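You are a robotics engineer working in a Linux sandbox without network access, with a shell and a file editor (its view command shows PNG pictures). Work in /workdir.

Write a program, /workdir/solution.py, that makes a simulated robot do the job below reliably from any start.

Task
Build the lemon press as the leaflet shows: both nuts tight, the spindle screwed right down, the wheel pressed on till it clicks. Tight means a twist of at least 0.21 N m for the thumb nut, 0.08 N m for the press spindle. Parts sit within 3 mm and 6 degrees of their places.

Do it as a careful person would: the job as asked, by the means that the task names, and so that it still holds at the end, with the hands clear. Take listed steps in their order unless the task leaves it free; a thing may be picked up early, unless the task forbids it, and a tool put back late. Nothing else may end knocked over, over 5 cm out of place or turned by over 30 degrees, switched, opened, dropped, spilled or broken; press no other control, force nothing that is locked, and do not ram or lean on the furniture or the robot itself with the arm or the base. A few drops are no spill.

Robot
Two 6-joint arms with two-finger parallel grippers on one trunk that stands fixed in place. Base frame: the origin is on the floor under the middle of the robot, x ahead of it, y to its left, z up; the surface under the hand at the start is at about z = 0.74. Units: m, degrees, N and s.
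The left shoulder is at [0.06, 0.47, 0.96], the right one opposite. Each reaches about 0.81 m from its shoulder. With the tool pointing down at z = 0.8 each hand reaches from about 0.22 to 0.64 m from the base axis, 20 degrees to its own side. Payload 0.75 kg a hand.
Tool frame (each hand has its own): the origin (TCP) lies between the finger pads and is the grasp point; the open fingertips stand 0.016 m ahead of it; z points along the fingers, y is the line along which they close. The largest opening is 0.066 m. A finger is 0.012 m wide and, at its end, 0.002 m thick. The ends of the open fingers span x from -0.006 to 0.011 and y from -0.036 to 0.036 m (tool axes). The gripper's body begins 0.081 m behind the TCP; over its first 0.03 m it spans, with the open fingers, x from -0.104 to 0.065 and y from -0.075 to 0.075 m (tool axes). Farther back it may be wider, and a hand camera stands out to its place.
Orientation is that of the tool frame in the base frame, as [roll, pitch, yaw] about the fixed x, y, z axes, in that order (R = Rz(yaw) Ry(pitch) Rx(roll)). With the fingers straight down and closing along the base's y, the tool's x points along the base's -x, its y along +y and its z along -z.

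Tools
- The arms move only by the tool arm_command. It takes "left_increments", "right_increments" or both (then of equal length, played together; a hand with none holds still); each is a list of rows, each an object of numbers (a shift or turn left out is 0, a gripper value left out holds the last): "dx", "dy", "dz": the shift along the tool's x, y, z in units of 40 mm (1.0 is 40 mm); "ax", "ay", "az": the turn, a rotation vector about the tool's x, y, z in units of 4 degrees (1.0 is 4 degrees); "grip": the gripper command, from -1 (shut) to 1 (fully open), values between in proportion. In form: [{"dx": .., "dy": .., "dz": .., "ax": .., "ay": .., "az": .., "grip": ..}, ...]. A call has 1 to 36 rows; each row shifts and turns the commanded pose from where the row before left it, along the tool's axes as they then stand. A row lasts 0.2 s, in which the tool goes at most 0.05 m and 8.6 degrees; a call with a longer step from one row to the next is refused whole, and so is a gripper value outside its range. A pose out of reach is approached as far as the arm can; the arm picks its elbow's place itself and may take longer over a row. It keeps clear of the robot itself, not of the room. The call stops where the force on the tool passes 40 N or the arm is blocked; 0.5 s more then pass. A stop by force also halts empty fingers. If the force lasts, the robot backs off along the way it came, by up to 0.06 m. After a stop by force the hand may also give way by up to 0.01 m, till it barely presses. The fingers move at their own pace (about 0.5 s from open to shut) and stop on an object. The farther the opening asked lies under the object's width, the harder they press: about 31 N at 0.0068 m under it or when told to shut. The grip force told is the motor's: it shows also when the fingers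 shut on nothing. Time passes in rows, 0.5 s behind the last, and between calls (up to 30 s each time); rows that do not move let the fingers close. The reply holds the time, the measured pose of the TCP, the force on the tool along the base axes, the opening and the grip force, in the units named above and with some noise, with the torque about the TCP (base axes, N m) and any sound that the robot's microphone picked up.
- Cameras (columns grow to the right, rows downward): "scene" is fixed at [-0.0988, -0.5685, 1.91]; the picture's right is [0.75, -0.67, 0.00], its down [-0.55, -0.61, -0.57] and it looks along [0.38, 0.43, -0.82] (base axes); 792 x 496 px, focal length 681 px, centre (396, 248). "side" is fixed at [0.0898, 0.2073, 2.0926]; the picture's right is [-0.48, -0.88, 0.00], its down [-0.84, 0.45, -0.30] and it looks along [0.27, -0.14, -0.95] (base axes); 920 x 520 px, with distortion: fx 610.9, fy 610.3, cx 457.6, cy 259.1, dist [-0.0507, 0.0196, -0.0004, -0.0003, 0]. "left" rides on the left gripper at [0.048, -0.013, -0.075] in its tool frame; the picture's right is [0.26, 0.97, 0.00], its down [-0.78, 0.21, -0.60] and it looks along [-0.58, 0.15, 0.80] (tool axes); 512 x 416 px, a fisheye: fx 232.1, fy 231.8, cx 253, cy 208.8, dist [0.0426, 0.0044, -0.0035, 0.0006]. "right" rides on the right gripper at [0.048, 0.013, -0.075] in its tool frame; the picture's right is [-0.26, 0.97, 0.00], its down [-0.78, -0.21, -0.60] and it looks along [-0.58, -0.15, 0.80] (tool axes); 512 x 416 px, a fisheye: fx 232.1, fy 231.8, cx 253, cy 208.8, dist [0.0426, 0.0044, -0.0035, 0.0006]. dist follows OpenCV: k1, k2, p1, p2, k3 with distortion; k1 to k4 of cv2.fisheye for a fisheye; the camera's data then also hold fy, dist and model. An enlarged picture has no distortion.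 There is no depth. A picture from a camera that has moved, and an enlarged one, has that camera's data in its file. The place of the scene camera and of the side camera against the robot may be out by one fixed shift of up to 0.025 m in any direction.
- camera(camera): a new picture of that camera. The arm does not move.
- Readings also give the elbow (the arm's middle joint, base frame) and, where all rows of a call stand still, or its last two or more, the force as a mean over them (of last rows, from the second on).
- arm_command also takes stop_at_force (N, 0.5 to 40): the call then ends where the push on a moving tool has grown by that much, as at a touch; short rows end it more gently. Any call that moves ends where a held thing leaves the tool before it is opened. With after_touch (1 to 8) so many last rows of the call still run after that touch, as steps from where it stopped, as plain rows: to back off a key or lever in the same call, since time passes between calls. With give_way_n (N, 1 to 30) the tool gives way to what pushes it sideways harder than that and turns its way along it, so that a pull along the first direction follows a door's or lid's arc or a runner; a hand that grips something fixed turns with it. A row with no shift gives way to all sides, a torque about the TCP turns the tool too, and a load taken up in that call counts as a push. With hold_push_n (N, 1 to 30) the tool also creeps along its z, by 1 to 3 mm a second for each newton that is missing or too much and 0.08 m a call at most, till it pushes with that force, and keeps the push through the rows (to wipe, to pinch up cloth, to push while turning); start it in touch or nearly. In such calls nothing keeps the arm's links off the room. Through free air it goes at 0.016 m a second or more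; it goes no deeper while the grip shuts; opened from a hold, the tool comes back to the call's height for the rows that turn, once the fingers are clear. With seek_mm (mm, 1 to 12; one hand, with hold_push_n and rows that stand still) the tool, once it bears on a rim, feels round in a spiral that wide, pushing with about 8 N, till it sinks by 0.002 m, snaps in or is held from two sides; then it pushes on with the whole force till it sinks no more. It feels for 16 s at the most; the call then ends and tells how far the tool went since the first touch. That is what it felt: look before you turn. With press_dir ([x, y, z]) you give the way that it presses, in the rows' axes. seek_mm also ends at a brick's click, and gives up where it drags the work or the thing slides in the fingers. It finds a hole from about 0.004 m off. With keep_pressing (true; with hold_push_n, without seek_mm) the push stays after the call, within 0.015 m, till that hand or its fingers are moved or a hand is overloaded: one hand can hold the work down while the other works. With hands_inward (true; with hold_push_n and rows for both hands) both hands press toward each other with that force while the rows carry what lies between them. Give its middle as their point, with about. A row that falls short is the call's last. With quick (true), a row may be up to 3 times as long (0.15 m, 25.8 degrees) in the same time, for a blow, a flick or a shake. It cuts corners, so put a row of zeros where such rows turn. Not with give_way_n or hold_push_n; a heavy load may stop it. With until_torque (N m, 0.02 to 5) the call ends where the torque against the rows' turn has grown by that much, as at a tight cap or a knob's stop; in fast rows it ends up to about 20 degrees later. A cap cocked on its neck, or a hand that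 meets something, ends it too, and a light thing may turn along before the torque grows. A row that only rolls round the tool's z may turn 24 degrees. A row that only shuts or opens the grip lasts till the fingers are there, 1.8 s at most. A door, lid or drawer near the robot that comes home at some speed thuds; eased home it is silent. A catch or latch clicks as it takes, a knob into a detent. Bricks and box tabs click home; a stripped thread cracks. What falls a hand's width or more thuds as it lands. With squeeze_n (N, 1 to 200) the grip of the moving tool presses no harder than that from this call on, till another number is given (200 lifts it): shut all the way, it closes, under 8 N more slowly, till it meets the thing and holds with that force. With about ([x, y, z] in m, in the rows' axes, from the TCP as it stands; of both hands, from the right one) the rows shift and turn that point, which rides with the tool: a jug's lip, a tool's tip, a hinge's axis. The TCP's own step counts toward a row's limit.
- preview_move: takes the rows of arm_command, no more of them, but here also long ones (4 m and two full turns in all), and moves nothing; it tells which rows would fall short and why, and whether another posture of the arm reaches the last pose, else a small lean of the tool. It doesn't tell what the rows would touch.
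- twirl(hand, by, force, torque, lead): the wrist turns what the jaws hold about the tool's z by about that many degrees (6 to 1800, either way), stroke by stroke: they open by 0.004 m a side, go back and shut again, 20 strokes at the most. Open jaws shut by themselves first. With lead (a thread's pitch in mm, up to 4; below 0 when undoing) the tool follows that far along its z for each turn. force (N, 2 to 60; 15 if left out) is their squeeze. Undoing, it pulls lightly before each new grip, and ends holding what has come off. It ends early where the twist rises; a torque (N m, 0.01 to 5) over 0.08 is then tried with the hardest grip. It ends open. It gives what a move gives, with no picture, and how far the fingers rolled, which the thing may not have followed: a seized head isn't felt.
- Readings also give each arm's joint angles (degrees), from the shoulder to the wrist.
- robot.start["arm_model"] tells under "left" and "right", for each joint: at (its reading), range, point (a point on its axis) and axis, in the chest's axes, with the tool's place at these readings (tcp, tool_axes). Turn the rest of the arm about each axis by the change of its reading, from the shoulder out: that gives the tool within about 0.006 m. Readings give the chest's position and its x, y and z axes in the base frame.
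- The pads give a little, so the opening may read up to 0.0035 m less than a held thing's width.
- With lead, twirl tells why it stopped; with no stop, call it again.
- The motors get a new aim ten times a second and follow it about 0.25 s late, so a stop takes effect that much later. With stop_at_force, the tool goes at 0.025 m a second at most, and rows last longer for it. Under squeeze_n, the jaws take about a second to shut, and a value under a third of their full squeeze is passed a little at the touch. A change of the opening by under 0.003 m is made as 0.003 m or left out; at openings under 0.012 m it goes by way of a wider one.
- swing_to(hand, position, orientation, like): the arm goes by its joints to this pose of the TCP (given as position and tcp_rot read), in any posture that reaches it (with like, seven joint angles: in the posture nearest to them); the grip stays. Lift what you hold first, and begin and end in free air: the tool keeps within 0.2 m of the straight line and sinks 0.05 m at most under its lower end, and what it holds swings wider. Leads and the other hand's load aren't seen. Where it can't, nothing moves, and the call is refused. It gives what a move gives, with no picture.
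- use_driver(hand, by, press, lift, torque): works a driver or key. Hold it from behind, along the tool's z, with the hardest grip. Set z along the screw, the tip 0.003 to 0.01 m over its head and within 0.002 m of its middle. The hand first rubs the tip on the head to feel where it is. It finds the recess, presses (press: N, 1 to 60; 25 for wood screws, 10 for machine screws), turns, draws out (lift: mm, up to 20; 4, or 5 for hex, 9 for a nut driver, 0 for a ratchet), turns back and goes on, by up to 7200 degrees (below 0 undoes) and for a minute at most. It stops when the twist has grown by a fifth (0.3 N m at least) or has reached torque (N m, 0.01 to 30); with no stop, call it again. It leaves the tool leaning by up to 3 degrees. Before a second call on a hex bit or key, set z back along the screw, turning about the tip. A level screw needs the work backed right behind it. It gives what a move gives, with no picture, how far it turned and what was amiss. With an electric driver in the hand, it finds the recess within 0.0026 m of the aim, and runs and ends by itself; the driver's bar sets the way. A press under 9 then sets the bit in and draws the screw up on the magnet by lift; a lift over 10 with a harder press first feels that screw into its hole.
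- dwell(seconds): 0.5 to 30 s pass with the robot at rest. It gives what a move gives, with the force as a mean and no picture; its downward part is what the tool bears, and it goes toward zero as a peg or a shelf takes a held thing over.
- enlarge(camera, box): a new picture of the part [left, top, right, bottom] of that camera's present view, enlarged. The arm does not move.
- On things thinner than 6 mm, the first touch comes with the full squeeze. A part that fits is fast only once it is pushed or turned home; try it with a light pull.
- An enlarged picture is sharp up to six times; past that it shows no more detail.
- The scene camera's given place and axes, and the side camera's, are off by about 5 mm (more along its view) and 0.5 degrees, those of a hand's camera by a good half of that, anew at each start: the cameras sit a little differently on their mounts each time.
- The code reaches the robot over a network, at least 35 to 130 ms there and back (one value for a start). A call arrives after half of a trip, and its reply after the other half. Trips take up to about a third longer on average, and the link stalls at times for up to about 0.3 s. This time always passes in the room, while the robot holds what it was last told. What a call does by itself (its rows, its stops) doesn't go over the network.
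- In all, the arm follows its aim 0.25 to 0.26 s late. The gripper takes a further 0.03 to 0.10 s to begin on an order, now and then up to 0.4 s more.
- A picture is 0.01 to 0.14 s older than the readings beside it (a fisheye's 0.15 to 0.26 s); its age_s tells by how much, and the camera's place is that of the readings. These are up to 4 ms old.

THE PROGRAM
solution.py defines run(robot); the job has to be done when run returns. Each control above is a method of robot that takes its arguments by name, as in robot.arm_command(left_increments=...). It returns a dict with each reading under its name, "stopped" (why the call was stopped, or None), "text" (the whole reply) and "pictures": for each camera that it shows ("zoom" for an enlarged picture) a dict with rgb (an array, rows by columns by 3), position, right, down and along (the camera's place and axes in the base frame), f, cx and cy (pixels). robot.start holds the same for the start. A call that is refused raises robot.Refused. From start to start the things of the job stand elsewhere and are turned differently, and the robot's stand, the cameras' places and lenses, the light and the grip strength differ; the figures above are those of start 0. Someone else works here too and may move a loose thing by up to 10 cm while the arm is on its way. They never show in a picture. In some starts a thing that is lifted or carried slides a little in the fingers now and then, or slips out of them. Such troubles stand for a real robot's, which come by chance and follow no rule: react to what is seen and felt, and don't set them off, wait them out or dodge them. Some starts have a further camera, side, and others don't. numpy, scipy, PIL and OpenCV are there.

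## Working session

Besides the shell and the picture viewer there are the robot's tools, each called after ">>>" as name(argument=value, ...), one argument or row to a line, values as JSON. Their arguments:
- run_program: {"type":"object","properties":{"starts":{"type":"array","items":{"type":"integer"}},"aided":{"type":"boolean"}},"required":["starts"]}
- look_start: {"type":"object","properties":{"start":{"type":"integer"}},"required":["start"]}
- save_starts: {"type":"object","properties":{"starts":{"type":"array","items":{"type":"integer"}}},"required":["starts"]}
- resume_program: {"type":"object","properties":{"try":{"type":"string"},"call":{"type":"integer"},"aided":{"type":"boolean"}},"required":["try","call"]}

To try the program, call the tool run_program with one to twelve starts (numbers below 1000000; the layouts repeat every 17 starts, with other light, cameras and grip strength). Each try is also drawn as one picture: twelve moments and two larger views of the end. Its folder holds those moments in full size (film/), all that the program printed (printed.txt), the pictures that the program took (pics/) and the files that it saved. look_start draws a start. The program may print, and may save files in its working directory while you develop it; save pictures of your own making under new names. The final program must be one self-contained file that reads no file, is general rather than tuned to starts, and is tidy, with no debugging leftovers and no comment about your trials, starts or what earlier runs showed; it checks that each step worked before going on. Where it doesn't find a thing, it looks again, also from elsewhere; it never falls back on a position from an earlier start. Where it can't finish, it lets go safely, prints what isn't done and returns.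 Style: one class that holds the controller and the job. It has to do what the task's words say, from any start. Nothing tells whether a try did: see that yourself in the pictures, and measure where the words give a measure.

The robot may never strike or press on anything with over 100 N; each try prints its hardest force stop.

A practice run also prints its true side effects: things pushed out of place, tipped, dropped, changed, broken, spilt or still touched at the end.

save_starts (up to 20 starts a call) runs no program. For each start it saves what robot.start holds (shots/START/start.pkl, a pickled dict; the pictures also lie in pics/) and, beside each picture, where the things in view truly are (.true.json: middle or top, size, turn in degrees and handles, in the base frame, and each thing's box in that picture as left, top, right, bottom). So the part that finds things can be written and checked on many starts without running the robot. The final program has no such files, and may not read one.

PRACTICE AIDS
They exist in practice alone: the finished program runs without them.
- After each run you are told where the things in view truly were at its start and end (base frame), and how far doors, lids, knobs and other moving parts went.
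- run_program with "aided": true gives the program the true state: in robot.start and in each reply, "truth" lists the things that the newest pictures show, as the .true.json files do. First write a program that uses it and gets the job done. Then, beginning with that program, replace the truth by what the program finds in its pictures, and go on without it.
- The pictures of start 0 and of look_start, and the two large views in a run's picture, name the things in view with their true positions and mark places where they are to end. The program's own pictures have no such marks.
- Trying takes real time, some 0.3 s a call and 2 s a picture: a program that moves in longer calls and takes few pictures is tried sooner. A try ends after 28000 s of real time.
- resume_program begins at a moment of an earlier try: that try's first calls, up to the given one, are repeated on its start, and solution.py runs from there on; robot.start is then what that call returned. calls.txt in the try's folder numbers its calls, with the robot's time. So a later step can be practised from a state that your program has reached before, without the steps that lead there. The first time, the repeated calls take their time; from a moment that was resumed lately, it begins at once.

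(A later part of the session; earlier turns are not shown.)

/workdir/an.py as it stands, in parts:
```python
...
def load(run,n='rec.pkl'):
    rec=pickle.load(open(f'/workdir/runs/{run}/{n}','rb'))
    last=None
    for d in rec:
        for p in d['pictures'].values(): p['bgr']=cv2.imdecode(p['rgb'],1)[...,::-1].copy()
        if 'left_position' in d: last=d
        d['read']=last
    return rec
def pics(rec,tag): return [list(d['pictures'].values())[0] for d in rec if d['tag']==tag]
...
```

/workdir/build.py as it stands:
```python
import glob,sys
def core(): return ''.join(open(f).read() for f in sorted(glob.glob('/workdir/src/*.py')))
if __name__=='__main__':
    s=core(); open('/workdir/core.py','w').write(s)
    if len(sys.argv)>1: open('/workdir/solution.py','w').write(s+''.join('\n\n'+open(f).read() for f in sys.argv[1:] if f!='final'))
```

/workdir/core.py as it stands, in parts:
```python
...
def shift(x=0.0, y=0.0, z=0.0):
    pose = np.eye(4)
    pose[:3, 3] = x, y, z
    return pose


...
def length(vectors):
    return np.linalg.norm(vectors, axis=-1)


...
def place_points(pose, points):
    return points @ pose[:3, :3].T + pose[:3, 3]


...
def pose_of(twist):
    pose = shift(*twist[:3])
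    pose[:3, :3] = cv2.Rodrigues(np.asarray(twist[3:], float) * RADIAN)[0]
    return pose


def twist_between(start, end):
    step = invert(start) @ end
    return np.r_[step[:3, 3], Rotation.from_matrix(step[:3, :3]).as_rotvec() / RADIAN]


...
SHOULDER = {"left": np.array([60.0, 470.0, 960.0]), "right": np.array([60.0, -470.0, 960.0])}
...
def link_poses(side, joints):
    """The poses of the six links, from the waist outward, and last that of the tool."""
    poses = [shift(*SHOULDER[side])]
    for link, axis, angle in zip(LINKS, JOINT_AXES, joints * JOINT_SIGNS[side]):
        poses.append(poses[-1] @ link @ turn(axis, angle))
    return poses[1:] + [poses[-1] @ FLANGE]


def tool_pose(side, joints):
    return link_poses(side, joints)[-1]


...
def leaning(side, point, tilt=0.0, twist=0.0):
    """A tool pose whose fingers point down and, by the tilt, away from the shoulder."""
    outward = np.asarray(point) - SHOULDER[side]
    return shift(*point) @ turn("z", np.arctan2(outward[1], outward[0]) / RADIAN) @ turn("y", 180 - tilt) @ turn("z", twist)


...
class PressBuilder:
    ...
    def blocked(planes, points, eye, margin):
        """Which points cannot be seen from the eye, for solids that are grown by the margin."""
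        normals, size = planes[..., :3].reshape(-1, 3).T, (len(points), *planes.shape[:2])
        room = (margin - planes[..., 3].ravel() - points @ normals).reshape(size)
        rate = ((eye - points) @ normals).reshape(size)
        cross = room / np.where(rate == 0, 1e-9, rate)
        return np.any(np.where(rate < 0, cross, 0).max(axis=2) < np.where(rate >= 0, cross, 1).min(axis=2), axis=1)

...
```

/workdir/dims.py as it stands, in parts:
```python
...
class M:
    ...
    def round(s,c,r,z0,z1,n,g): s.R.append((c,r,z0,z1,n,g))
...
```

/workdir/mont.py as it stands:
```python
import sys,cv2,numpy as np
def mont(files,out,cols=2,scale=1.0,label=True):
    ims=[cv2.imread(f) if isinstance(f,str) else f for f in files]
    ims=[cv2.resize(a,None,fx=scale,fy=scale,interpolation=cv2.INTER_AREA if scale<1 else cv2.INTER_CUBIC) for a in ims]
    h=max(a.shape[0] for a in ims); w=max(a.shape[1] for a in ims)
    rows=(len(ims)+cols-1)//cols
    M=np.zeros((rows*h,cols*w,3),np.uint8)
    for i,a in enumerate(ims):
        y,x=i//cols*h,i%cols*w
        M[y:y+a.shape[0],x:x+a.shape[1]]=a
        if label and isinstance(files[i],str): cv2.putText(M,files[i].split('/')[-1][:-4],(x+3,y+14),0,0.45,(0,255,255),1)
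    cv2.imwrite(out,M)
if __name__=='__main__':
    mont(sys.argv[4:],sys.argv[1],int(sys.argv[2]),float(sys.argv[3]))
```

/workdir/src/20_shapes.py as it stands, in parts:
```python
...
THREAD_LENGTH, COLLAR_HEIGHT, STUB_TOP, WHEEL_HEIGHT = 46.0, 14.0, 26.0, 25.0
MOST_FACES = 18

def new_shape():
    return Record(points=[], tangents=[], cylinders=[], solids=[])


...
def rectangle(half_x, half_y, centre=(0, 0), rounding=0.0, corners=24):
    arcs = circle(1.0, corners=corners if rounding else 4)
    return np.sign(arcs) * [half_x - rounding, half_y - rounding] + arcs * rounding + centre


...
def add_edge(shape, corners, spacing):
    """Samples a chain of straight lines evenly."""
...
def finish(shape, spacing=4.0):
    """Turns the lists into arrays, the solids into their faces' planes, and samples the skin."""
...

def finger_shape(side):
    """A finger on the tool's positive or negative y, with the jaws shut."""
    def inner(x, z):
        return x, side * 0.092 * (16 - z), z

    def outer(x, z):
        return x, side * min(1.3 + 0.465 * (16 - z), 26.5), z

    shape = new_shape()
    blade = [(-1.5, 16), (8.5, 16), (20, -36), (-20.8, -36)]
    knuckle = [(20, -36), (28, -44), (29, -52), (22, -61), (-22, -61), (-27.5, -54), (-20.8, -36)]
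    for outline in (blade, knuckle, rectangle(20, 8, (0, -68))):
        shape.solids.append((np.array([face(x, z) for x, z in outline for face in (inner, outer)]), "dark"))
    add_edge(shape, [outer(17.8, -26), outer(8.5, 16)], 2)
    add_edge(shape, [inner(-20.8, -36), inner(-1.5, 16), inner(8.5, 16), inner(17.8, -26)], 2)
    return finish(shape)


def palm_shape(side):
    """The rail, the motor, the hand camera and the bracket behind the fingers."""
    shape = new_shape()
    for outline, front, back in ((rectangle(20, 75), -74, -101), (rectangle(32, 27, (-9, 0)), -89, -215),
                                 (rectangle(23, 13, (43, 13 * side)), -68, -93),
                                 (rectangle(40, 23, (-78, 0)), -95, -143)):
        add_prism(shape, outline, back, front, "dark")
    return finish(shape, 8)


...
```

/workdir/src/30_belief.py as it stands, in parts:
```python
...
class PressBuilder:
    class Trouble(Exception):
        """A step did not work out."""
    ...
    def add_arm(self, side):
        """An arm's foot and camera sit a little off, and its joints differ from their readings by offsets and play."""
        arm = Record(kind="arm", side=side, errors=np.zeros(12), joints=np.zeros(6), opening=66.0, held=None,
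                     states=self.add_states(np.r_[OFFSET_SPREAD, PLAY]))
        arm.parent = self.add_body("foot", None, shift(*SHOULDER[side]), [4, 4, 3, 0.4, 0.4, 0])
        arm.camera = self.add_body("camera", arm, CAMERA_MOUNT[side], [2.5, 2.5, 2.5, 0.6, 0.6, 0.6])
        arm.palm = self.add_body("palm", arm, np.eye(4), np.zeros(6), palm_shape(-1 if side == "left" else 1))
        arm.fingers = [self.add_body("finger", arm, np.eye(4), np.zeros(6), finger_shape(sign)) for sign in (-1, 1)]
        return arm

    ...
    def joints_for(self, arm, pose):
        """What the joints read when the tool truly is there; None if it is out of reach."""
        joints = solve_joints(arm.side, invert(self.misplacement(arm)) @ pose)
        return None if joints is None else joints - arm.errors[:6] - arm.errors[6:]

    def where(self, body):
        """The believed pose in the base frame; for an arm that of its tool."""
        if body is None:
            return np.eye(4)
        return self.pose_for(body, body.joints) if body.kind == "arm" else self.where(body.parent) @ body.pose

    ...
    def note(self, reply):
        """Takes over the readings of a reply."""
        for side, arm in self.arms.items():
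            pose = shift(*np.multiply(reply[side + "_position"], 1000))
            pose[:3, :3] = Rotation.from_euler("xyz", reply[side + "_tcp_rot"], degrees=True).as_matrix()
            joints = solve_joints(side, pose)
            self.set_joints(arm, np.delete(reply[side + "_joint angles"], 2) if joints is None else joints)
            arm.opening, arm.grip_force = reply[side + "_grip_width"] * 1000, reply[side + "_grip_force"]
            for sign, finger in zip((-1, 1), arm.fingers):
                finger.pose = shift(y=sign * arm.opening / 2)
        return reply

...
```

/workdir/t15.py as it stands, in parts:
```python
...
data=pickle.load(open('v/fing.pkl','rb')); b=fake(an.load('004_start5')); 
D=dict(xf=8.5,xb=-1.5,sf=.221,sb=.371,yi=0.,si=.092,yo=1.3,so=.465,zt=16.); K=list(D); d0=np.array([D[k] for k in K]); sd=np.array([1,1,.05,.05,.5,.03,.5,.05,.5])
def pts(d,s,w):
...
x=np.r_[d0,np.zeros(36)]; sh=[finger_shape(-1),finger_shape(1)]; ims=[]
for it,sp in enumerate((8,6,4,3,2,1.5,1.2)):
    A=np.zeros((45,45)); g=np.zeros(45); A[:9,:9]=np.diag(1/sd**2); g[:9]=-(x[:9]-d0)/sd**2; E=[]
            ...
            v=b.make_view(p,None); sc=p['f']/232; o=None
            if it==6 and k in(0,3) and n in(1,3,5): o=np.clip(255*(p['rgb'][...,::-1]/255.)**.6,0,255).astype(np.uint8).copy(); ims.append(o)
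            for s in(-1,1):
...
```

View /workdir/v/a.png

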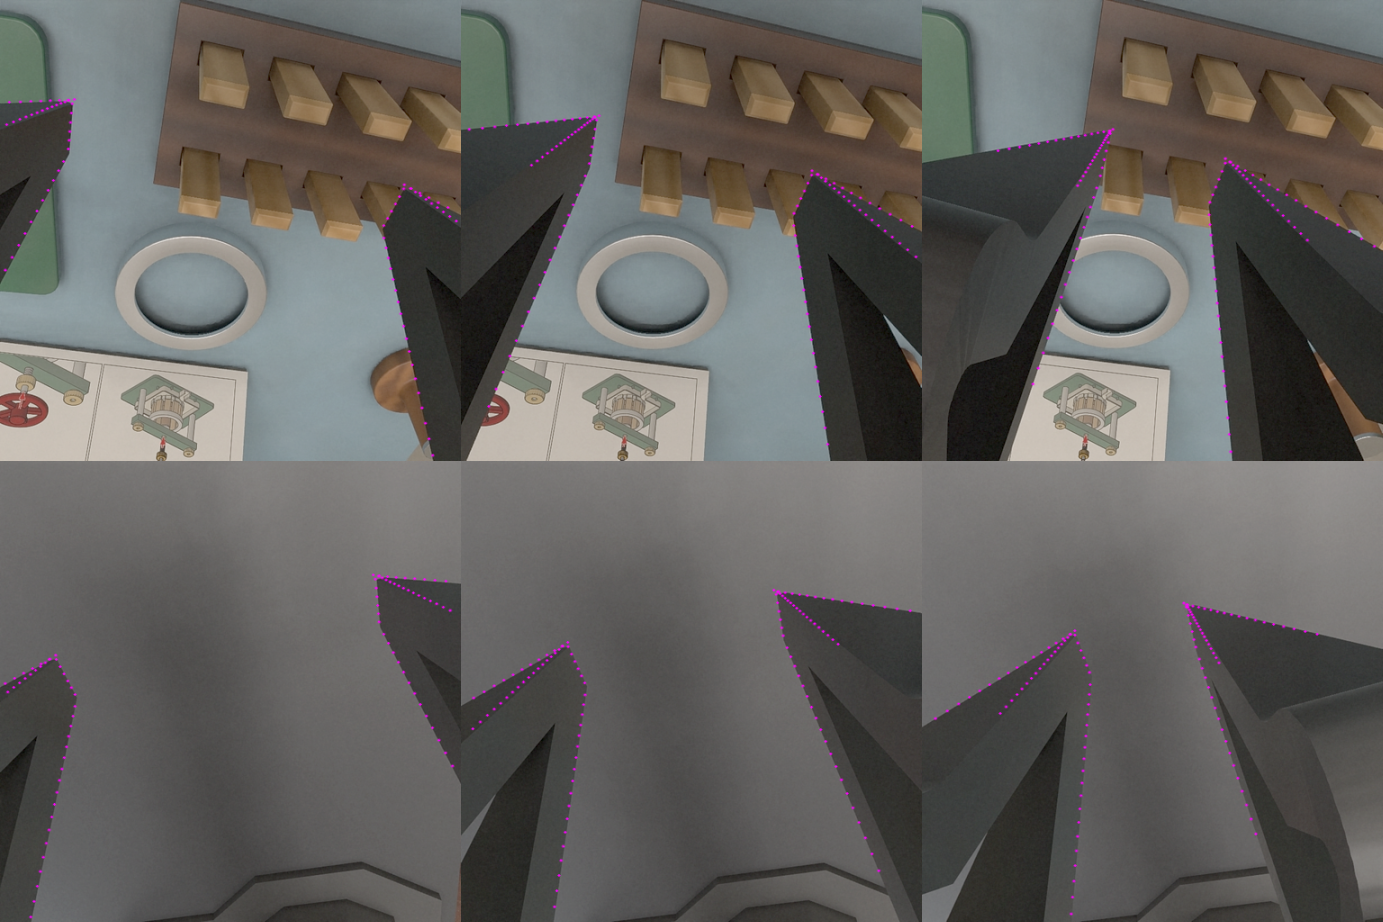

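```bash
cd /workdir && sed -i 's/D=dict(xf=8.5,xb=-1.5,sf=.221,sb=.371,yi=0.,si=.092,yo=1.3,so=.465,zt=16.)/D=dict(xf=8.6,xb=-1.5,sf=.185,sb=.35,yi=0.,si=.095,yo=1.3,so=.46,zt=15.4)/; s/(8,6,4,3,2,1.5,1.2)/(3,2,1.5,1.2,1,1,1,.8,.8,.8)/; s/if it==6/if it==9/' t15.py && python3 t15.py | tail -9
```

```text
{'xf': 8.502, 'xb': -1.423, 'sf': 0.197, 'sb': 0.361, 'yi': -0.036, 'si': 0.103, 'yo': 1.564, 'so': 0.455, 'zt': 15.059} 0.23
{'xf': 8.491, 'xb': -1.429, 'sf': 0.197, 'sb': 0.361, 'yi': -0.033, 'si': 0.104, 'yo': 1.586, 'so': 0.455, 'zt': 15.071} 0.23
{'xf': 8.488, 'xb': -1.43, 'sf': 0.197, 'sb': 0.362, 'yi': -0.033, 'si': 0.104, 'yo': 1.594, 'so': 0.455, 'zt': 15.074} 0.23
[[-0.38  0.    0.2  -0.    0.16 -0.24]
 [-0.27 -0.38  0.3   0.01 -0.19  0.17]
 [ 0.04 -0.14  0.6  -0.   -0.15  0.17]
 [-0.63 -0.39  0.24  0.    0.09 -0.2 ]
 [-0.06  0.35 -0.14 -0.01 -0.02  0.01]
 [-0.14 -0.14 -0.02 -0.   -0.14  0.14]]
```

```bash
cd /workdir && python3 - <<'E'
s=open('src/20_shapes.py').read()
a=s.index('def finger_shape'); b=s.index('def palm_shape')
s=s[:a]+'''def finger_shape(side):
    """A finger on the tool's positive or negative y, with the jaws shut."""
    def inner(x, z):
        return x, side * FINGER_SLOPE * (TIP_Z - z), z

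    def outer(x, z):
        return x, side * min(1.6 + 0.455 * (TIP_Z - z), 27), z

    shape = new_shape()
    blade = [(-1.45, TIP_Z), (8.5, TIP_Z), (18.6, -36), (-19.9, -36)]
    knuckle = [(18.6, -36), (28, -45), (29, -53), (22, -62), (-22, -62), (-27, -55), (-19.9, -36)]
    for outline in (blade, knuckle, rectangle(20, 7, (0, -68))):
        shape.solids.append((np.array([face(x, z) for x, z in outline for face in (inner, outer)]), "dark"))
    add_edge(shape, [outer(16.4, -25), outer(8.5, TIP_Z)], 1.5)
    add_edge(shape, [inner(*blade[3]), inner(*blade[0]), inner(*blade[1])], 1.5)
    return finish(shape)


'''+s[b:]
s=s.replace("MOST_FACES = 18","TIP_X, TIP_Z, FINGER_SLOPE, WIDEST = 3.5, 15.1, 0.104, 66.0\nMOST_FACES = 18")
open('src/20_shapes.py','w').write(s)
s=open('src/30_belief.py').read()
s=s.replace("""joints=np.zeros(6), opening=66.0, held=None,
                     states=""","""joints=np.zeros(6), opening=WIDEST, held=None,
                     aim=None, aim_known=False, heading=np.zeros(6), trim=np.zeros((2, 6)), states=""").replace("trim=np.zeros((2, 6)), states=","trim=np.zeros((2, 6)),\n                     states=")
s=s.replace("            arm.opening, arm.grip_force =","            if arm.aim is None or reply.get(\"stopped\"):\n                arm.aim, arm.aim_known = arm.joints, False\n            arm.opening, arm.grip_force =")
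open('src/30_belief.py','w').write(s)
E
cat > src/50_motion.py <<'E'
    # ------------------------------------------------------------------------------------------------- motion

    @staticmethod
    def leads(arm, joints):
        """How far the aim has to lead each joint to overcome friction and weight: moving down, and moving up."""
        links = link_poses(arm.side, joints)
        lever = np.mean([length((links[k][:3, 3] - SHOULDER[arm.side])[:2]) for k in (3, 6)])
        elbow = (links[2][:2, 3] - SHOULDER[arm.side][:2]) @ links[0][:2, 0]
        down = [-0.08, -0.95 - 0.0018 * elbow - 0.0022 * lever, -0.6, -0.09, -0.16, -0.12]
        return np.array([down, [0.08, -0.27, -0.05, 0.09, 0.16, 0.12]]) + arm.trim

    def aims_along(self, arm, path):
        """The aims that make the joints follow a path of joint readings, one for each row."""
        aims, aim, last = [], arm.aim, arm.joints
        for joints in path:
            moving = np.abs(joints - last) > 0.04
            arm.heading = np.where(moving, np.sign(joints - last), arm.heading)
            down, up = self.leads(arm, joints)
            lead = np.where(arm.heading > 0, up, down)
            if not aims and abs((last + lead - aim)[1]) > 0.8 and moving[1]:
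                aims.append(np.where(moving, last + 0.85 * lead + 0.15 * (aim - last), aim))
            aim, last = np.where(moving, joints + lead, aim), np.where(moving, joints, last)
            aims.append(aim)
        return aims

    @staticmethod
    def rows_to(arm, aim):
        """The rows of arm_command that take the arm's aim to other joint angles."""
        for count in itertools.count(1):
            poses = [tool_pose(arm.side, joints) for joints in np.linspace(arm.aim, aim, count + 1)]
            steps = np.array([twist_between(*pair) for pair in zip(poses, poses[1:])])
            if length(steps[:, :3]).max() < 49 and length(steps[:, 3:]).max() < 8.5:
                arm.aim = aim
                return [dict(zip(("dx", "dy", "dz", "ax", "ay", "az"), (step / [40, 40, 40, 4, 4, 4]).tolist()))
                        for step in steps]

    def play(self, moves, opening=None, **options):
        """Moves arms through their aims, given as (arm, aims), and raises Trouble if the robot stops the call."""
        rows = {arm.side: [row for aim in aims for row in self.rows_to(arm, aim)] for arm, aims in moves}
        count = max(map(len, rows.values()))
        for side_rows in rows.values():
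            side_rows += [{"dx": 0.0}] * (count - len(side_rows))
            if opening is not None:
                side_rows[0] = dict(side_rows[0], grip=float(np.clip(2 * opening / WIDEST - 1, -1, 1)))
        for first in range(0, count, 36):
            reply = self.note(self.robot.arm_command(
                **{side + "_increments": side_rows[first:first + 36] for side, side_rows in rows.items()}, **options))
            if reply["stopped"]:
                raise self.Trouble(f"the arm was stopped: {reply['stopped']}")
        return reply

    def follow(self, arm, path, opening=None, rest=0, **options):
        aims = self.aims_along(arm, path)
        return self.play([(arm, aims + aims[-1:] * rest)], opening, **options)

    def set_grip(self, arm, opening, **options):
        return self.play([(arm, [arm.aim])], opening, **options)

    @staticmethod
    def sweep(side, start, end, speed=38.0):
        """Joint angles for each row of a smooth move; the speed is the most millimetres in a row."""
        samples = [tool_pose(side, joints) for joints in np.linspace(start, end, 5)]
        steps = np.array([twist_between(*pair) for pair in zip(samples, samples[1:])])
        count = int(4 * max(length(steps[:, :3]).max() / speed, length(steps[:, 3:]).max() / 7.5)) + 2
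        pace = np.minimum(np.minimum(np.arange(count) + 1, count - np.arange(count)), 2.0)
        return list(start + np.outer(np.cumsum(pace) / pace.sum(), end - start))

    def line(self, arm, start, end, speed):
        """Joint readings for each row of a straight move of the tool."""
        step = twist_between(start, end)
        count = int(max(length(step[:3]) / speed, length(step[3:]) / 4)) + 1
        path = [self.joints_for(arm, start @ pose_of(step * (k + 1) / count)) for k in range(count)]
        if any(joints is None for joints in path):
            raise self.Trouble("a pose is out of reach")
        return path

    def learn_friction(self, arm, before):
        """After a free move: adapts the leads to how far the joints that moved have stayed behind their aims."""
        moved = arm.joints - before
        for joint in np.flatnonzero((np.abs(moved) > 0.25) & (np.sign(moved) == arm.heading)):
            way = int(moved[joint] > 0)
            miss = (arm.aim - arm.joints - self.leads(arm, arm.joints)[way])[joint]
            arm.trim[way, joint] += 0.25 * np.clip(miss, -0.4, 0.4)

    def settle(self, arm, goal, tolerance=0.6, spot=(0, 0, 0), tries=4):
        """Corrects the tool's pose until a spot in the tool's axes lies within the tolerance sideways."""
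        target = self.line(arm, goal, goal, 1)[0]
        for _ in range(tries):
            miss = place_points(goal - self.where(arm), np.asarray(spot, float))
            if length(miss * [1, 1, 0.4]) < tolerance and length(twist_between(goal, self.where(arm))[3:]) < tolerance + 0.3:
                break
            error, before = target - arm.joints, arm.joints
            wanted = np.abs(error) > [0.03, 0.08, 0.05, 0.06, 0.06, 0.15]
            down, up = self.leads(arm, target)
            reversed_aim = target + np.where(error > 0, up, down)
            onward = np.sign(error) == arm.heading
            aim = np.where(wanted, np.where(onward, arm.aim + error, reversed_aim), arm.aim)
            arm.heading = np.where(wanted, np.sign(error), arm.heading)
            self.play([(arm, [aim])])
            self.learn_friction(arm, before)

    def slide(self, arm, goal, speed=12.0, **options):
        """Moves the tool straight to a pose."""
        return self.follow(arm, self.line(arm, self.where(arm), goal, speed), **options)

    def renew_aim(self, arm):
        """In free air: tells the robot the arm's aim outright, after a call that has left it unknown."""
        if not arm.aim_known:
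            pose = tool_pose(arm.side, arm.aim)
            self.note(self.robot.swing_to(hand=arm.side, position=(pose[:3, 3] / 1000).tolist(),
                                          orientation=Rotation.from_matrix(pose[:3, :3]).as_euler("xyz", True).tolist(),
                                          like=np.insert(arm.aim, 2, 0).tolist()))
            arm.aim_known = True

E
cat > dev0.py <<'E'
import pickle, time, traceback
class Spy:
    """records every call"""
    def __init__(s,robot): s._r=robot; s.start=robot.start; s.Refused=robot.Refused; s.rec=[]; s.tag='start'; s.keep('start',{},robot.start); s.t=0
    def keep(s,name,k,r):
        d={a:v for a,v in r.items() if a!='pictures'}; d['call']=name; d['args']=k; d['tag']=s.tag
        d['pictures']={c:dict(p,rgb=cv2.imencode('.png',p['rgb'])[1]) for c,p in r.get('pictures',{}).items()}; s.rec.append(d); s.t=r.get('time_s',getattr(s,'t',0))
    def __getattr__(s,name):
        def f(**k):
            r=getattr(s._r,name)(**k); s.keep(name,k,r); return r
        return f
    def save(s): pickle.dump(s.rec,open('rec.pkl','wb'))
LOG=open('log.txt','w') if __name__!='offline' else None
def log(*a): print(*a,file=LOG,flush=True)
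np.set_printoptions(precision=2,suppress=True,linewidth=200)
E
cat > exp5.py <<'E'
def run(robot):
    spy=Spy(robot); b=PressBuilder(spy); t0=time.time()
    def go(arm,T,**k):
        q0=arm.joints; q=b.joints_for(arm,T); b.follow(arm,b.sweep(arm.side,arm.joints,q),rest=1,**k); log(arm.side,(arm.joints-q),(b.where(arm)-T)[:3,3]); b.learn_friction(arm,q0)
    try:
        park=lambda a: leaning(a.side,SHOULDER[a.side]+[190,0,70])
        for a in b.arms.values(): b.renew_aim(a); go(a,park(a))
        spy.tag='scene'; spy.camera(camera='scene')
        for a in b.arms.values():
            s=1 if a.side=='left' else -1; spy.tag='survey'
            for (x,y,z),tilt,tw in (((340,440,1010),12,0),((350,250,1010),12,0),((310,90,1000),15,0),((400,60,960),10,70*s),((380,160,960),0,-75*s),((460,140,950),38,0)):
                go(a,leaning(a.side,(x,y*s,z),tilt,tw)); spy.camera(camera=a.side)
            T=leaning(a.side,(380,100*s,960),10,0); go(a,T)
            for k in range(5):
                T=shift(*np.random.default_rng(k).normal(0,3,2),-8 if k<3 else 3)@T; b.slide(a,T); n=len(spy.rec); e0=(b.where(a)-T)[:3,3]; b.settle(a,T); log('settle',e0,len(spy.rec)-n,(b.where(a)-T)[:3,3])
            go(a,park(a)); log(a.trim)
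    except Exception: log(traceback.format_exc()); print('EXC')
    spy.save(); print(time.time()-t0)
E
python3 build.py dev0.py exp5.py
```

```text
(no output)
```

>>> run_program(
  starts=[0,1,2,3,4,5,6,7,8],
  aided=true,
)

```text
start 0: the program ran to its end; ended at 92 s after 73 calls; force stops 0; side effects: none; picture: runs/010_start0/film.png
truly, at the start (base frame, m): press base middle [0.472, -0.002, 0.808], turned -91.0 degrees; juice pan middle [0.352, -0.215, 0.75], turned -93.0 degrees; stave middle [0.392, 0.359, 0.777], turned -98.0 degrees; stave middle [0.388, 0.325, 0.777], turned -98.0 degrees; stave middle [0.383, 0.291, 0.777], turned -98.0 degrees; stave middle [0.378, 0.258, 0.777], turned -98.0 degrees; stave middle [0.374, 0.224, 0.777], turned -98.0 degrees; stave middle [0.444, 0.352, 0.777], turned -98.0 degrees; stave middle [0.439, 0.318, 0.777], turned -98.0 degrees; stave middle [0.435, 0.284, 0.777], turned -98.0 degrees; stave middle [0.43, 0.251, 0.777], turned -98.0 degrees; stave middle [0.425, 0.217, 0.777], turned -98.0 degrees; spacer tube middle [0.652, -0.284, 0.792], turned -102.0 degrees; spacer tube middle [0.641, -0.338, 0.792], turned -102.0 degrees; hoop middle [0.54, 0.233, 0.747], turned -82.0 degrees; press ram middle [0.587, 0.356, 0.774], turned 172.0 degrees
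truly, at the end (base frame, m): press base middle [0.472, -0.002, 0.808], turned -91.0 degrees; juice pan middle [0.352, -0.215, 0.75], turned -93.0 degrees; stave middle [0.392, 0.359, 0.777], turned -98.0 degrees; stave middle [0.388, 0.325, 0.777], turned -98.0 degrees; stave middle [0.383, 0.291, 0.777], turned -98.0 degrees; stave middle [0.378, 0.258, 0.777], turned -98.0 degrees; stave middle [0.374, 0.224, 0.777], turned -98.0 degrees; stave middle [0.444, 0.352, 0.777], turned -98.0 degrees; stave middle [0.439, 0.318, 0.777], turned -98.0 degrees; stave middle [0.435, 0.284, 0.777], turned -98.0 degrees; stave middle [0.43, 0.251, 0.777], turned -98.0 degrees; stave middle [0.425, 0.217, 0.777], turned -98.0 degrees; spacer tube middle [0.652, -0.284, 0.792], turned -102.0 degrees; spacer tube middle [0.641, -0.338, 0.792], turned -102.0 degrees; hoop middle [0.54, 0.233, 0.747], turned -82.0 degrees; press ram middle [0.587, 0.356, 0.774], turned 172.0 degrees
82.10868406295776

start 1: the program ran to its end; ended at 79 s after 62 calls; force stops 0; side effects: none; picture: runs/010_start1/film.png
truly, at the start (base frame, m): press base middle [0.467, 0.124, 0.808], turned -87.0 degrees; juice pan middle [0.346, -0.124, 0.75], turned 103.0 degrees; stave middle [0.296, 0.436, 0.777], turned -94.0 degrees; stave middle [0.294, 0.402, 0.777], turned -94.0 degrees; stave middle [0.292, 0.368, 0.777], turned -94.0 degrees; stave middle [0.289, 0.334, 0.777], turned -94.0 degrees; stave middle [0.287, 0.3, 0.777], turned -94.0 degrees; stave middle [0.348, 0.432, 0.777], turned -94.0 degrees; stave middle [0.346, 0.398, 0.777], turned -94.0 degrees; stave middle [0.344, 0.364, 0.777], turned -94.0 degrees; stave middle [0.341, 0.33, 0.777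], turned -94.0 degrees; stave middle [0.339, 0.297, 0.777], turned -94.0 degrees; spacer tube middle [0.591, -0.131, 0.792], turned -89.0 degrees; spacer tube middle [0.592, -0.186, 0.792], turned -89.0 degrees; hoop middle [0.483, 0.375, 0.747], turned -80.0 degrees; press ram middle [0.625, 0.464, 0.774], turned 156.0 degrees
truly, at the end (base frame, m): press base middle [0.467, 0.124, 0.808], turned -87.0 degrees; juice pan middle [0.346, -0.124, 0.75], turned 103.0 degrees; stave middle [0.296, 0.436, 0.777], turned -94.0 degrees; stave middle [0.294, 0.402, 0.777], turned -94.0 degrees; stave middle [0.292, 0.368, 0.777], turned -94.0 degrees; stave middle [0.289, 0.334, 0.777], turned -94.0 degrees; stave middle [0.287, 0.3, 0.777], turned -94.0 degrees; stave middle [0.348, 0.432, 0.777], turned -94.0 degrees; stave middle [0.346, 0.398, 0.777], turned -94.0 degrees; stave middle [0.344, 0.364, 0.777], turned -94.0 degrees; stave middle [0.341, 0.33, 0.777], turned -94.0 degrees; stave middle [0.339, 0.297, 0.777], turned -94.0 degrees; spacer tube middle [0.591, -0.131, 0.792], turned -89.0 degrees; spacer tube middle [0.592, -0.186, 0.792], turned -89.0 degrees; hoop middle [0.483, 0.375, 0.747], turned -80.0 degrees; press ram middle [0.625, 0.464, 0.774], turned 156.0 degrees
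67.20234394073486

start 2: the program ran to its end; ended at 88 s after 68 calls; force stops 0; side effects: none; picture: runs/010_start2/film.png
truly, at the start (base frame, m): press base middle [0.478, 0.066, 0.808], turned -92.0 degrees; juice pan middle [0.385, -0.155, 0.75], turned -89.0 degrees; stave middle [0.289, 0.386, 0.777], turned -76.0 degrees; stave middle [0.298, 0.353, 0.777], turned -76.0 degrees; stave middle [0.306, 0.32, 0.777], turned -76.0 degrees; stave middle [0.314, 0.287, 0.777], turned -76.0 degrees; stave middle [0.323, 0.254, 0.777], turned -76.0 degrees; stave middle [0.34, 0.399, 0.777], turned -76.0 degrees; stave middle [0.348, 0.366, 0.777], turned -76.0 degrees; stave middle [0.356, 0.333, 0.777], turned -76.0 degrees; stave middle [0.365, 0.3, 0.777], turned -76.0 degrees; stave middle [0.373, 0.267, 0.777], turned -76.0 degrees; spacer tube middle [0.595, -0.161, 0.792], turned -82.0 degrees; spacer tube middle [0.603, -0.215, 0.792], turned -82.0 degrees; hoop middle [0.488, 0.328, 0.747], turned -37.0 degrees; press ram middle [0.631, 0.422, 0.774], turned 47.0 degrees
truly, at the end (base frame, m): press base middle [0.478, 0.066, 0.808], turned -92.0 degrees; juice pan middle [0.385, -0.155, 0.75], turned -89.0 degrees; stave middle [0.289, 0.386, 0.777], turned -76.0 degrees; stave middle [0.298, 0.353, 0.777], turned -76.0 degrees; stave middle [0.306, 0.32, 0.777], turned -76.0 degrees; stave middle [0.314, 0.287, 0.777], turned -76.0 degrees; stave middle [0.323, 0.254, 0.777], turned -76.0 degrees; stave middle [0.34, 0.399, 0.777], turned -76.0 degrees; stave middle [0.348, 0.366, 0.777], turned -76.0 degrees; stave middle [0.356, 0.333, 0.777], turned -76.0 degrees; stave middle [0.365, 0.3, 0.777], turned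 -76.0 degrees; stave middle [0.373, 0.267, 0.777], turned -76.0 degrees; spacer tube middle [0.595, -0.161, 0.792], turned -82.0 degrees; spacer tube middle [0.603, -0.215, 0.792], turned -82.0 degrees; hoop middle [0.488, 0.328, 0.747], turned -37.0 degrees; press ram middle [0.631, 0.422, 0.774], turned 47.0 degrees
73.14598083496094

start 3: the program ran to its end; ended at 89 s after 70 calls; force stops 0; side effects: none; picture: runs/010_start3/film.png
truly, at the start (base frame, m): press base middle [0.457, 0.071, 0.808], turned -97.0 degrees; juice pan middle [0.404, -0.213, 0.75], turned -60.0 degrees; stave middle [0.304, 0.418, 0.777], turned -86.0 degrees; stave middle [0.306, 0.384, 0.777], turned -86.0 degrees; stave middle [0.309, 0.35, 0.777], turned -86.0 degrees; stave middle [0.311, 0.316, 0.777], turned -86.0 degrees; stave middle [0.313, 0.282, 0.777], turned -86.0 degrees; stave middle [0.356, 0.421, 0.777], turned -86.0 degrees; stave middle [0.358, 0.387, 0.777], turned -86.0 degrees; stave middle [0.36, 0.353, 0.777], turned -86.0 degrees; stave middle [0.363, 0.319, 0.777], turned -86.0 degrees; stave middle [0.365, 0.286, 0.777], turned -86.0 degrees; spacer tube middle [0.647, -0.189, 0.792], turned -61.0 degrees; spacer tube middle [0.674, -0.237, 0.792], turned -61.0 degrees; hoop middle [0.489, 0.261, 0.747], turned -92.0 degrees; press ram middle [0.476, 0.422, 0.774], turned 33.0 degrees
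truly, at the end (base frame, m): press base middle [0.457, 0.071, 0.808], turned -97.0 degrees; juice pan middle [0.404, -0.213, 0.75], turned -60.0 degrees; stave middle [0.304, 0.418, 0.777], turned -86.0 degrees; stave middle [0.306, 0.384, 0.777], turned -86.0 degrees; stave middle [0.309, 0.35, 0.777], turned -86.0 degrees; stave middle [0.311, 0.316, 0.777], turned -86.0 degrees; stave middle [0.313, 0.282, 0.777], turned -86.0 degrees; stave middle [0.356, 0.421, 0.777], turned -86.0 degrees; stave middle [0.358, 0.387, 0.777], turned -86.0 degrees; stave middle [0.36, 0.353, 0.777], turned -86.0 degrees; stave middle [0.363, 0.319, 0.777], turned -86.0 degrees; stave middle [0.365, 0.286, 0.777], turned -86.0 degrees; spacer tube middle [0.647, -0.189, 0.792], turned -61.0 degrees; spacer tube middle [0.674, -0.237, 0.792], turned -61.0 degrees; hoop middle [0.489, 0.261, 0.747], turned -92.0 degrees; press ram middle [0.476, 0.422, 0.774], turned 33.0 degrees
76.79262566566467

start 4: the program ran to its end; ended at 79 s after 60 calls; force stops 0; side effects: none; picture: runs/010_start4/film.png
truly, at the start (base frame, m): press base middle [0.474, 0.136, 0.808], turned -90.0 degrees; juice pan middle [0.476, -0.103, 0.75], turned 92.0 degrees; stave middle [0.352, 0.448, 0.777], turned -65.0 degrees; stave middle [0.367, 0.417, 0.777], turned -65.0 degrees; stave middle [0.382, 0.387, 0.777], turned -65.0 degrees; stave middle [0.396, 0.356, 0.777], turned -65.0 degrees; stave middle [0.411, 0.325, 0.777], turned -65.0 degrees; stave middle [0.399, 0.47, 0.777], turned -65.0 degrees; stave middle [0.414, 0.44, 0.777], turned -65.0 degrees; stave middle [0.429, 0.409, 0.777], turned -65.0 degrees; stave middle [0.443, 0.378, 0.777], turned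 -65.0 degrees; stave middle [0.458, 0.347, 0.777], turned -65.0 degrees; spacer tube middle [0.645, -0.156, 0.792], turned -70.0 degrees; spacer tube middle [0.663, -0.207, 0.792], turned -70.0 degrees; hoop middle [0.561, 0.321, 0.747], turned -94.0 degrees; press ram middle [0.576, 0.445, 0.774], turned 66.0 degrees
truly, at the end (base frame, m): press base middle [0.474, 0.136, 0.808], turned -90.0 degrees; juice pan middle [0.476, -0.103, 0.75], turned 92.0 degrees; stave middle [0.352, 0.448, 0.777], turned -65.0 degrees; stave middle [0.367, 0.417, 0.777], turned -65.0 degrees; stave middle [0.382, 0.387, 0.777], turned -65.0 degrees; stave middle [0.396, 0.356, 0.777], turned -65.0 degrees; stave middle [0.411, 0.325, 0.777], turned -65.0 degrees; stave middle [0.399, 0.47, 0.777], turned -65.0 degrees; stave middle [0.414, 0.44, 0.777], turned -65.0 degrees; stave middle [0.429, 0.409, 0.777], turned -65.0 degrees; stave middle [0.443, 0.378, 0.777], turned -65.0 degrees; stave middle [0.458, 0.347, 0.777], turned -65.0 degrees; spacer tube middle [0.645, -0.156, 0.792], turned -70.0 degrees; spacer tube middle [0.663, -0.207, 0.792], turned -70.0 degrees; hoop middle [0.561, 0.321, 0.747], turned -94.0 degrees; press ram middle [0.576, 0.445, 0.774], turned 66.0 degrees
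72.33483505249023

start 5: the program ran to its end; ended at 88 s after 68 calls; force stops 0; side effects: none; picture: runs/010_start5/film.png
truly, at the start (base frame, m): press base middle [0.446, 0.052, 0.808], turned -87.0 degrees; juice pan middle [0.362, -0.186, 0.75], turned -92.0 degrees; stave middle [0.355, 0.379, 0.777], turned -90.0 degrees; stave middle [0.355, 0.345, 0.777], turned -90.0 degrees; stave middle [0.354, 0.311, 0.777], turned -90.0 degrees; stave middle [0.354, 0.277, 0.777], turned -90.0 degrees; stave middle [0.354, 0.243, 0.777], turned -90.0 degrees; stave middle [0.407, 0.379, 0.777], turned -90.0 degrees; stave middle [0.407, 0.345, 0.777], turned -90.0 degrees; stave middle [0.406, 0.311, 0.777], turned -90.0 degrees; stave middle [0.406, 0.277, 0.777], turned -90.0 degrees; stave middle [0.406, 0.243, 0.777], turned -90.0 degrees; spacer tube middle [0.666, -0.169, 0.792], turned -90.0 degrees; spacer tube middle [0.666, -0.224, 0.792], turned -90.0 degrees; hoop middle [0.506, 0.256, 0.747], turned 83.0 degrees; press ram middle [0.567, 0.446, 0.774], turned 46.0 degrees
truly, at the end (base frame, m): press base middle [0.446, 0.052, 0.808], turned -87.0 degrees; juice pan middle [0.362, -0.186, 0.75], turned -92.0 degrees; stave middle [0.355, 0.379, 0.777], turned -90.0 degrees; stave middle [0.355, 0.345, 0.777], turned -90.0 degrees; stave middle [0.354, 0.311, 0.777], turned -90.0 degrees; stave middle [0.354, 0.277, 0.777], turned -90.0 degrees; stave middle [0.354, 0.243, 0.777], turned -90.0 degrees; stave middle [0.407, 0.379, 0.777], turned -90.0 degrees; stave middle [0.407, 0.345, 0.777], turned -90.0 degrees; stave middle [0.406, 0.311, 0.777], turned -90.0 degrees; stave middle [0.406, 0.277, 0.777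], turned -90.0 degrees; stave middle [0.406, 0.243, 0.777], turned -90.0 degrees; spacer tube middle [0.666, -0.169, 0.792], turned -90.0 degrees; spacer tube middle [0.666, -0.224, 0.792], turned -90.0 degrees; hoop middle [0.506, 0.256, 0.747], turned 83.0 degrees; press ram middle [0.567, 0.446, 0.774], turned 46.0 degrees
80.74934196472168

start 6: the program ran to its end; ended at 91 s after 76 calls; force stops 0; side effects: none; picture: runs/010_start6/film.png
truly, at the start (base frame, m): press base middle [0.513, -0.034, 0.808], turned -87.0 degrees; juice pan middle [0.423, -0.256, 0.75], turned -76.0 degrees; stave middle [0.348, 0.265, 0.777], turned -89.0 degrees; stave middle [0.349, 0.231, 0.777], turned -89.0 degrees; stave middle [0.35, 0.197, 0.777], turned -89.0 degrees; stave middle [0.35, 0.163, 0.777], turned -89.0 degrees; stave middle [0.351, 0.129, 0.777], turned -89.0 degrees; stave middle [0.4, 0.267, 0.777], turned -89.0 degrees; stave middle [0.401, 0.233, 0.777], turned -89.0 degrees; stave middle [0.402, 0.199, 0.777], turned -89.0 degrees; stave middle [0.402, 0.165, 0.777], turned -89.0 degrees; stave middle [0.403, 0.131, 0.777], turned -89.0 degrees; spacer tube middle [0.661, -0.319, 0.792], turned -94.0 degrees; spacer tube middle [0.657, -0.374, 0.792], turned -94.0 degrees; hoop middle [0.532, 0.188, 0.747], turned -63.0 degrees; press ram middle [0.628, 0.332, 0.774], turned -6.0 degrees
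truly, at the end (base frame, m): press base middle [0.513, -0.034, 0.808], turned -87.0 degrees; juice pan middle [0.423, -0.256, 0.75], turned -76.0 degrees; stave middle [0.348, 0.265, 0.777], turned -89.0 degrees; stave middle [0.349, 0.231, 0.777], turned -89.0 degrees; stave middle [0.35, 0.197, 0.777], turned -89.0 degrees; stave middle [0.35, 0.163, 0.777], turned -89.0 degrees; stave middle [0.351, 0.129, 0.777], turned -89.0 degrees; stave middle [0.4, 0.267, 0.777], turned -89.0 degrees; stave middle [0.401, 0.233, 0.777], turned -89.0 degrees; stave middle [0.402, 0.199, 0.777], turned -89.0 degrees; stave middle [0.402, 0.165, 0.777], turned -89.0 degrees; stave middle [0.403, 0.131, 0.777], turned -89.0 degrees; spacer tube middle [0.661, -0.319, 0.792], turned -94.0 degrees; spacer tube middle [0.657, -0.374, 0.792], turned -94.0 degrees; hoop middle [0.532, 0.188, 0.747], turned -63.0 degrees; press ram middle [0.628, 0.332, 0.774], turned -6.0 degrees
76.51800656318665

start 7: the program ran to its end; ended at 80 s after 64 calls; force stops 0; side effects: none; picture: runs/010_start7/film.png
truly, at the start (base frame, m): press base middle [0.5, 0.007, 0.808], turned -97.0 degrees; juice pan middle [0.376, -0.239, 0.75], turned 91.0 degrees; stave middle [0.375, 0.343, 0.777], turned -88.0 degrees; stave middle [0.377, 0.309, 0.777], turned -88.0 degrees; stave middle [0.378, 0.276, 0.777], turned -88.0 degrees; stave middle [0.379, 0.242, 0.777], turned -88.0 degrees; stave middle [0.381, 0.208, 0.777], turned -88.0 degrees; stave middle [0.427, 0.345, 0.777], turned -88.0 degrees; stave middle [0.429, 0.311, 0.777], turned -88.0 degrees; stave middle [0.43, 0.278, 0.777], turned -88.0 degrees; stave middle [0.431, 0.244, 0.777], turned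 -88.0 degrees; stave middle [0.432, 0.21, 0.777], turned -88.0 degrees; spacer tube middle [0.71, -0.204, 0.792], turned -104.0 degrees; spacer tube middle [0.697, -0.257, 0.792], turned -104.0 degrees; hoop middle [0.551, 0.238, 0.747], turned -83.0 degrees; press ram middle [0.622, 0.36, 0.774], turned -75.0 degrees
truly, at the end (base frame, m): press base middle [0.5, 0.007, 0.808], turned -97.0 degrees; juice pan middle [0.376, -0.239, 0.75], turned 91.0 degrees; stave middle [0.375, 0.343, 0.777], turned -88.0 degrees; stave middle [0.377, 0.309, 0.777], turned -88.0 degrees; stave middle [0.378, 0.276, 0.777], turned -88.0 degrees; stave middle [0.379, 0.242, 0.777], turned -88.0 degrees; stave middle [0.381, 0.208, 0.777], turned -88.0 degrees; stave middle [0.427, 0.345, 0.777], turned -88.0 degrees; stave middle [0.429, 0.311, 0.777], turned -88.0 degrees; stave middle [0.43, 0.278, 0.777], turned -88.0 degrees; stave middle [0.431, 0.244, 0.777], turned -88.0 degrees; stave middle [0.432, 0.21, 0.777], turned -88.0 degrees; spacer tube middle [0.71, -0.204, 0.792], turned -104.0 degrees; spacer tube middle [0.697, -0.257, 0.792], turned -104.0 degrees; hoop middle [0.551, 0.238, 0.747], turned -83.0 degrees; press ram middle [0.622, 0.36, 0.774], turned -75.0 degrees
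71.5859727859497

start 8: the program ran to its end; ended at 85 s after 69 calls; force stops 0; side effects: none; picture: runs/010_start8/film.png
truly, at the start (base frame, m): press base middle [0.461, 0.17, 0.808], turned -105.0 degrees; juice pan middle [0.347, -0.054, 0.75], turned 91.0 degrees; stave middle [0.295, 0.481, 0.777], turned -79.0 degrees; stave middle [0.302, 0.447, 0.777], turned -79.0 degrees; stave middle [0.308, 0.414, 0.777], turned -79.0 degrees; stave middle [0.315, 0.381, 0.777], turned -79.0 degrees; stave middle [0.321, 0.347, 0.777], turned -79.0 degrees; stave middle [0.346, 0.491, 0.777], turned -79.0 degrees; stave middle [0.353, 0.457, 0.777], turned -79.0 degrees; stave middle [0.359, 0.424, 0.777], turned -79.0 degrees; stave middle [0.366, 0.391, 0.777], turned -79.0 degrees; stave middle [0.372, 0.357, 0.777], turned -79.0 degrees; spacer tube middle [0.601, -0.063, 0.792], turned -86.0 degrees; spacer tube middle [0.605, -0.118, 0.792], turned -86.0 degrees; hoop middle [0.491, 0.394, 0.747], turned -77.0 degrees; press ram middle [0.573, 0.518, 0.774], turned -55.0 degrees
truly, at the end (base frame, m): press base middle [0.461, 0.17, 0.808], turned -105.0 degrees; juice pan middle [0.347, -0.054, 0.75], turned 91.0 degrees; stave middle [0.295, 0.481, 0.777], turned -79.0 degrees; stave middle [0.302, 0.447, 0.777], turned -79.0 degrees; stave middle [0.308, 0.414, 0.777], turned -79.0 degrees; stave middle [0.315, 0.381, 0.777], turned -79.0 degrees; stave middle [0.321, 0.347, 0.777], turned -79.0 degrees; stave middle [0.346, 0.491, 0.777], turned -79.0 degrees; stave middle [0.353, 0.457, 0.777], turned -79.0 degrees; stave middle [0.359, 0.424, 0.777], turned -79.0 degrees; stave middle [0.366, 0.391, 0.777],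 turned -79.0 degrees; stave middle [0.372, 0.357, 0.777], turned -79.0 degrees; spacer tube middle [0.601, -0.063, 0.792], turned -86.0 degrees; spacer tube middle [0.605, -0.118, 0.792], turned -86.0 degrees; hoop middle [0.491, 0.394, 0.747], turned -77.0 degrees; press ram middle [0.573, 0.518, 0.774], turned -55.0 degrees
72.12909841537476
```

```bash
cd /workdir
head -15 runs/010_start1/log.txt; grep -h settle runs/010_start*/log.txt | python3 -c "
import sys,re,numpy as np
R=np.array([[float(x) for x in re.findall(r'-?[\d.]+',l)] for l in sys.stdin]); print(np.abs(R).mean(0).round(2),np.percentile(np.abs(R),90,axis=0).round(2))"
python3 - <<'E'
from an import *
ims=[]
for s in(0,4,8):
    P=pics(load(f'010_start{s}'),'survey'); ims+=[P[i]['bgr'] for i in(1,2,6,7)]
mont(ims,'v/a.png',4,.85)
E
```

```text
left [ 0.12 -0.09 -0.08  0.2  -0.03  0.01] [ 0.3 -1.1  0.7]
right [-0.15 -0.01 -0.28  0.2   0.09 -0.16] [0.7 0.2 1.5]
left [ 0.22 -0.39  0.19 -0.29  0.    0.44] [-1.2  0.   0.8]
left [-0.21 -0.34  0.3  -0.08 -0.16 -0.09] [0.1 1.9 0.5]
left [-0.01 -0.06  0.49 -0.1  -0.43 -0.  ] [-0.1  0.8 -2.1]
left [ 0.04  0.22 -0.06 -0.06  0.29  0.03] [-0.6  0.5 -1.9]
left [ 0.17  0.14 -0.15 -0.15  0.18 -0.01] [-0.5 -0.6 -0.3]
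left [ 0.01 -0.11  0.15 -0.19  0.16  0.27] [-0.8  0.9 -0.4]
left [-0.1   0.01  0.25  0.05 -0.36 -0.27] [ 0.6  0.4 -1.3]
settle [0.02 0.9  0.5 ] 4 [-0.08 -0.2   0.1 ]
settle [-0.31  0.93  0.9 ] 2 [-0.41  0.23 -0.2 ]
settle [-0.08  1.1   1.1 ] 4 [ 0.62 -0.4   2.6 ]
settle [-0.1   0.67 -0.4 ] 1 [-0.5  -0.13 -0.2 ]
settle [ 0.05 -0.11  0.3 ] 0 [ 0.05 -0.11  0.3 ]
left [ 0.   -0.43 -0.17  0.2   0.2   0.09] [-0.6 -0.7  2.3]
[0.48 0.61 0.92 2.48 0.35 0.31 0.66] [0.98 1.17 1.7  4.   0.78 0.69 1.41]Traceback (most recent call last):
  File "<stdin>", line 4, in <module>
  File "/workdir/an.py", line 13, in pics
    def pics(rec,tag): return [list(d['pictures'].values())[0] for d in rec if d['tag']==tag]
                               ~~~~~~~~~~~~~~~~~~~~~~~~~~~~^^^
IndexError: list index out of range
```

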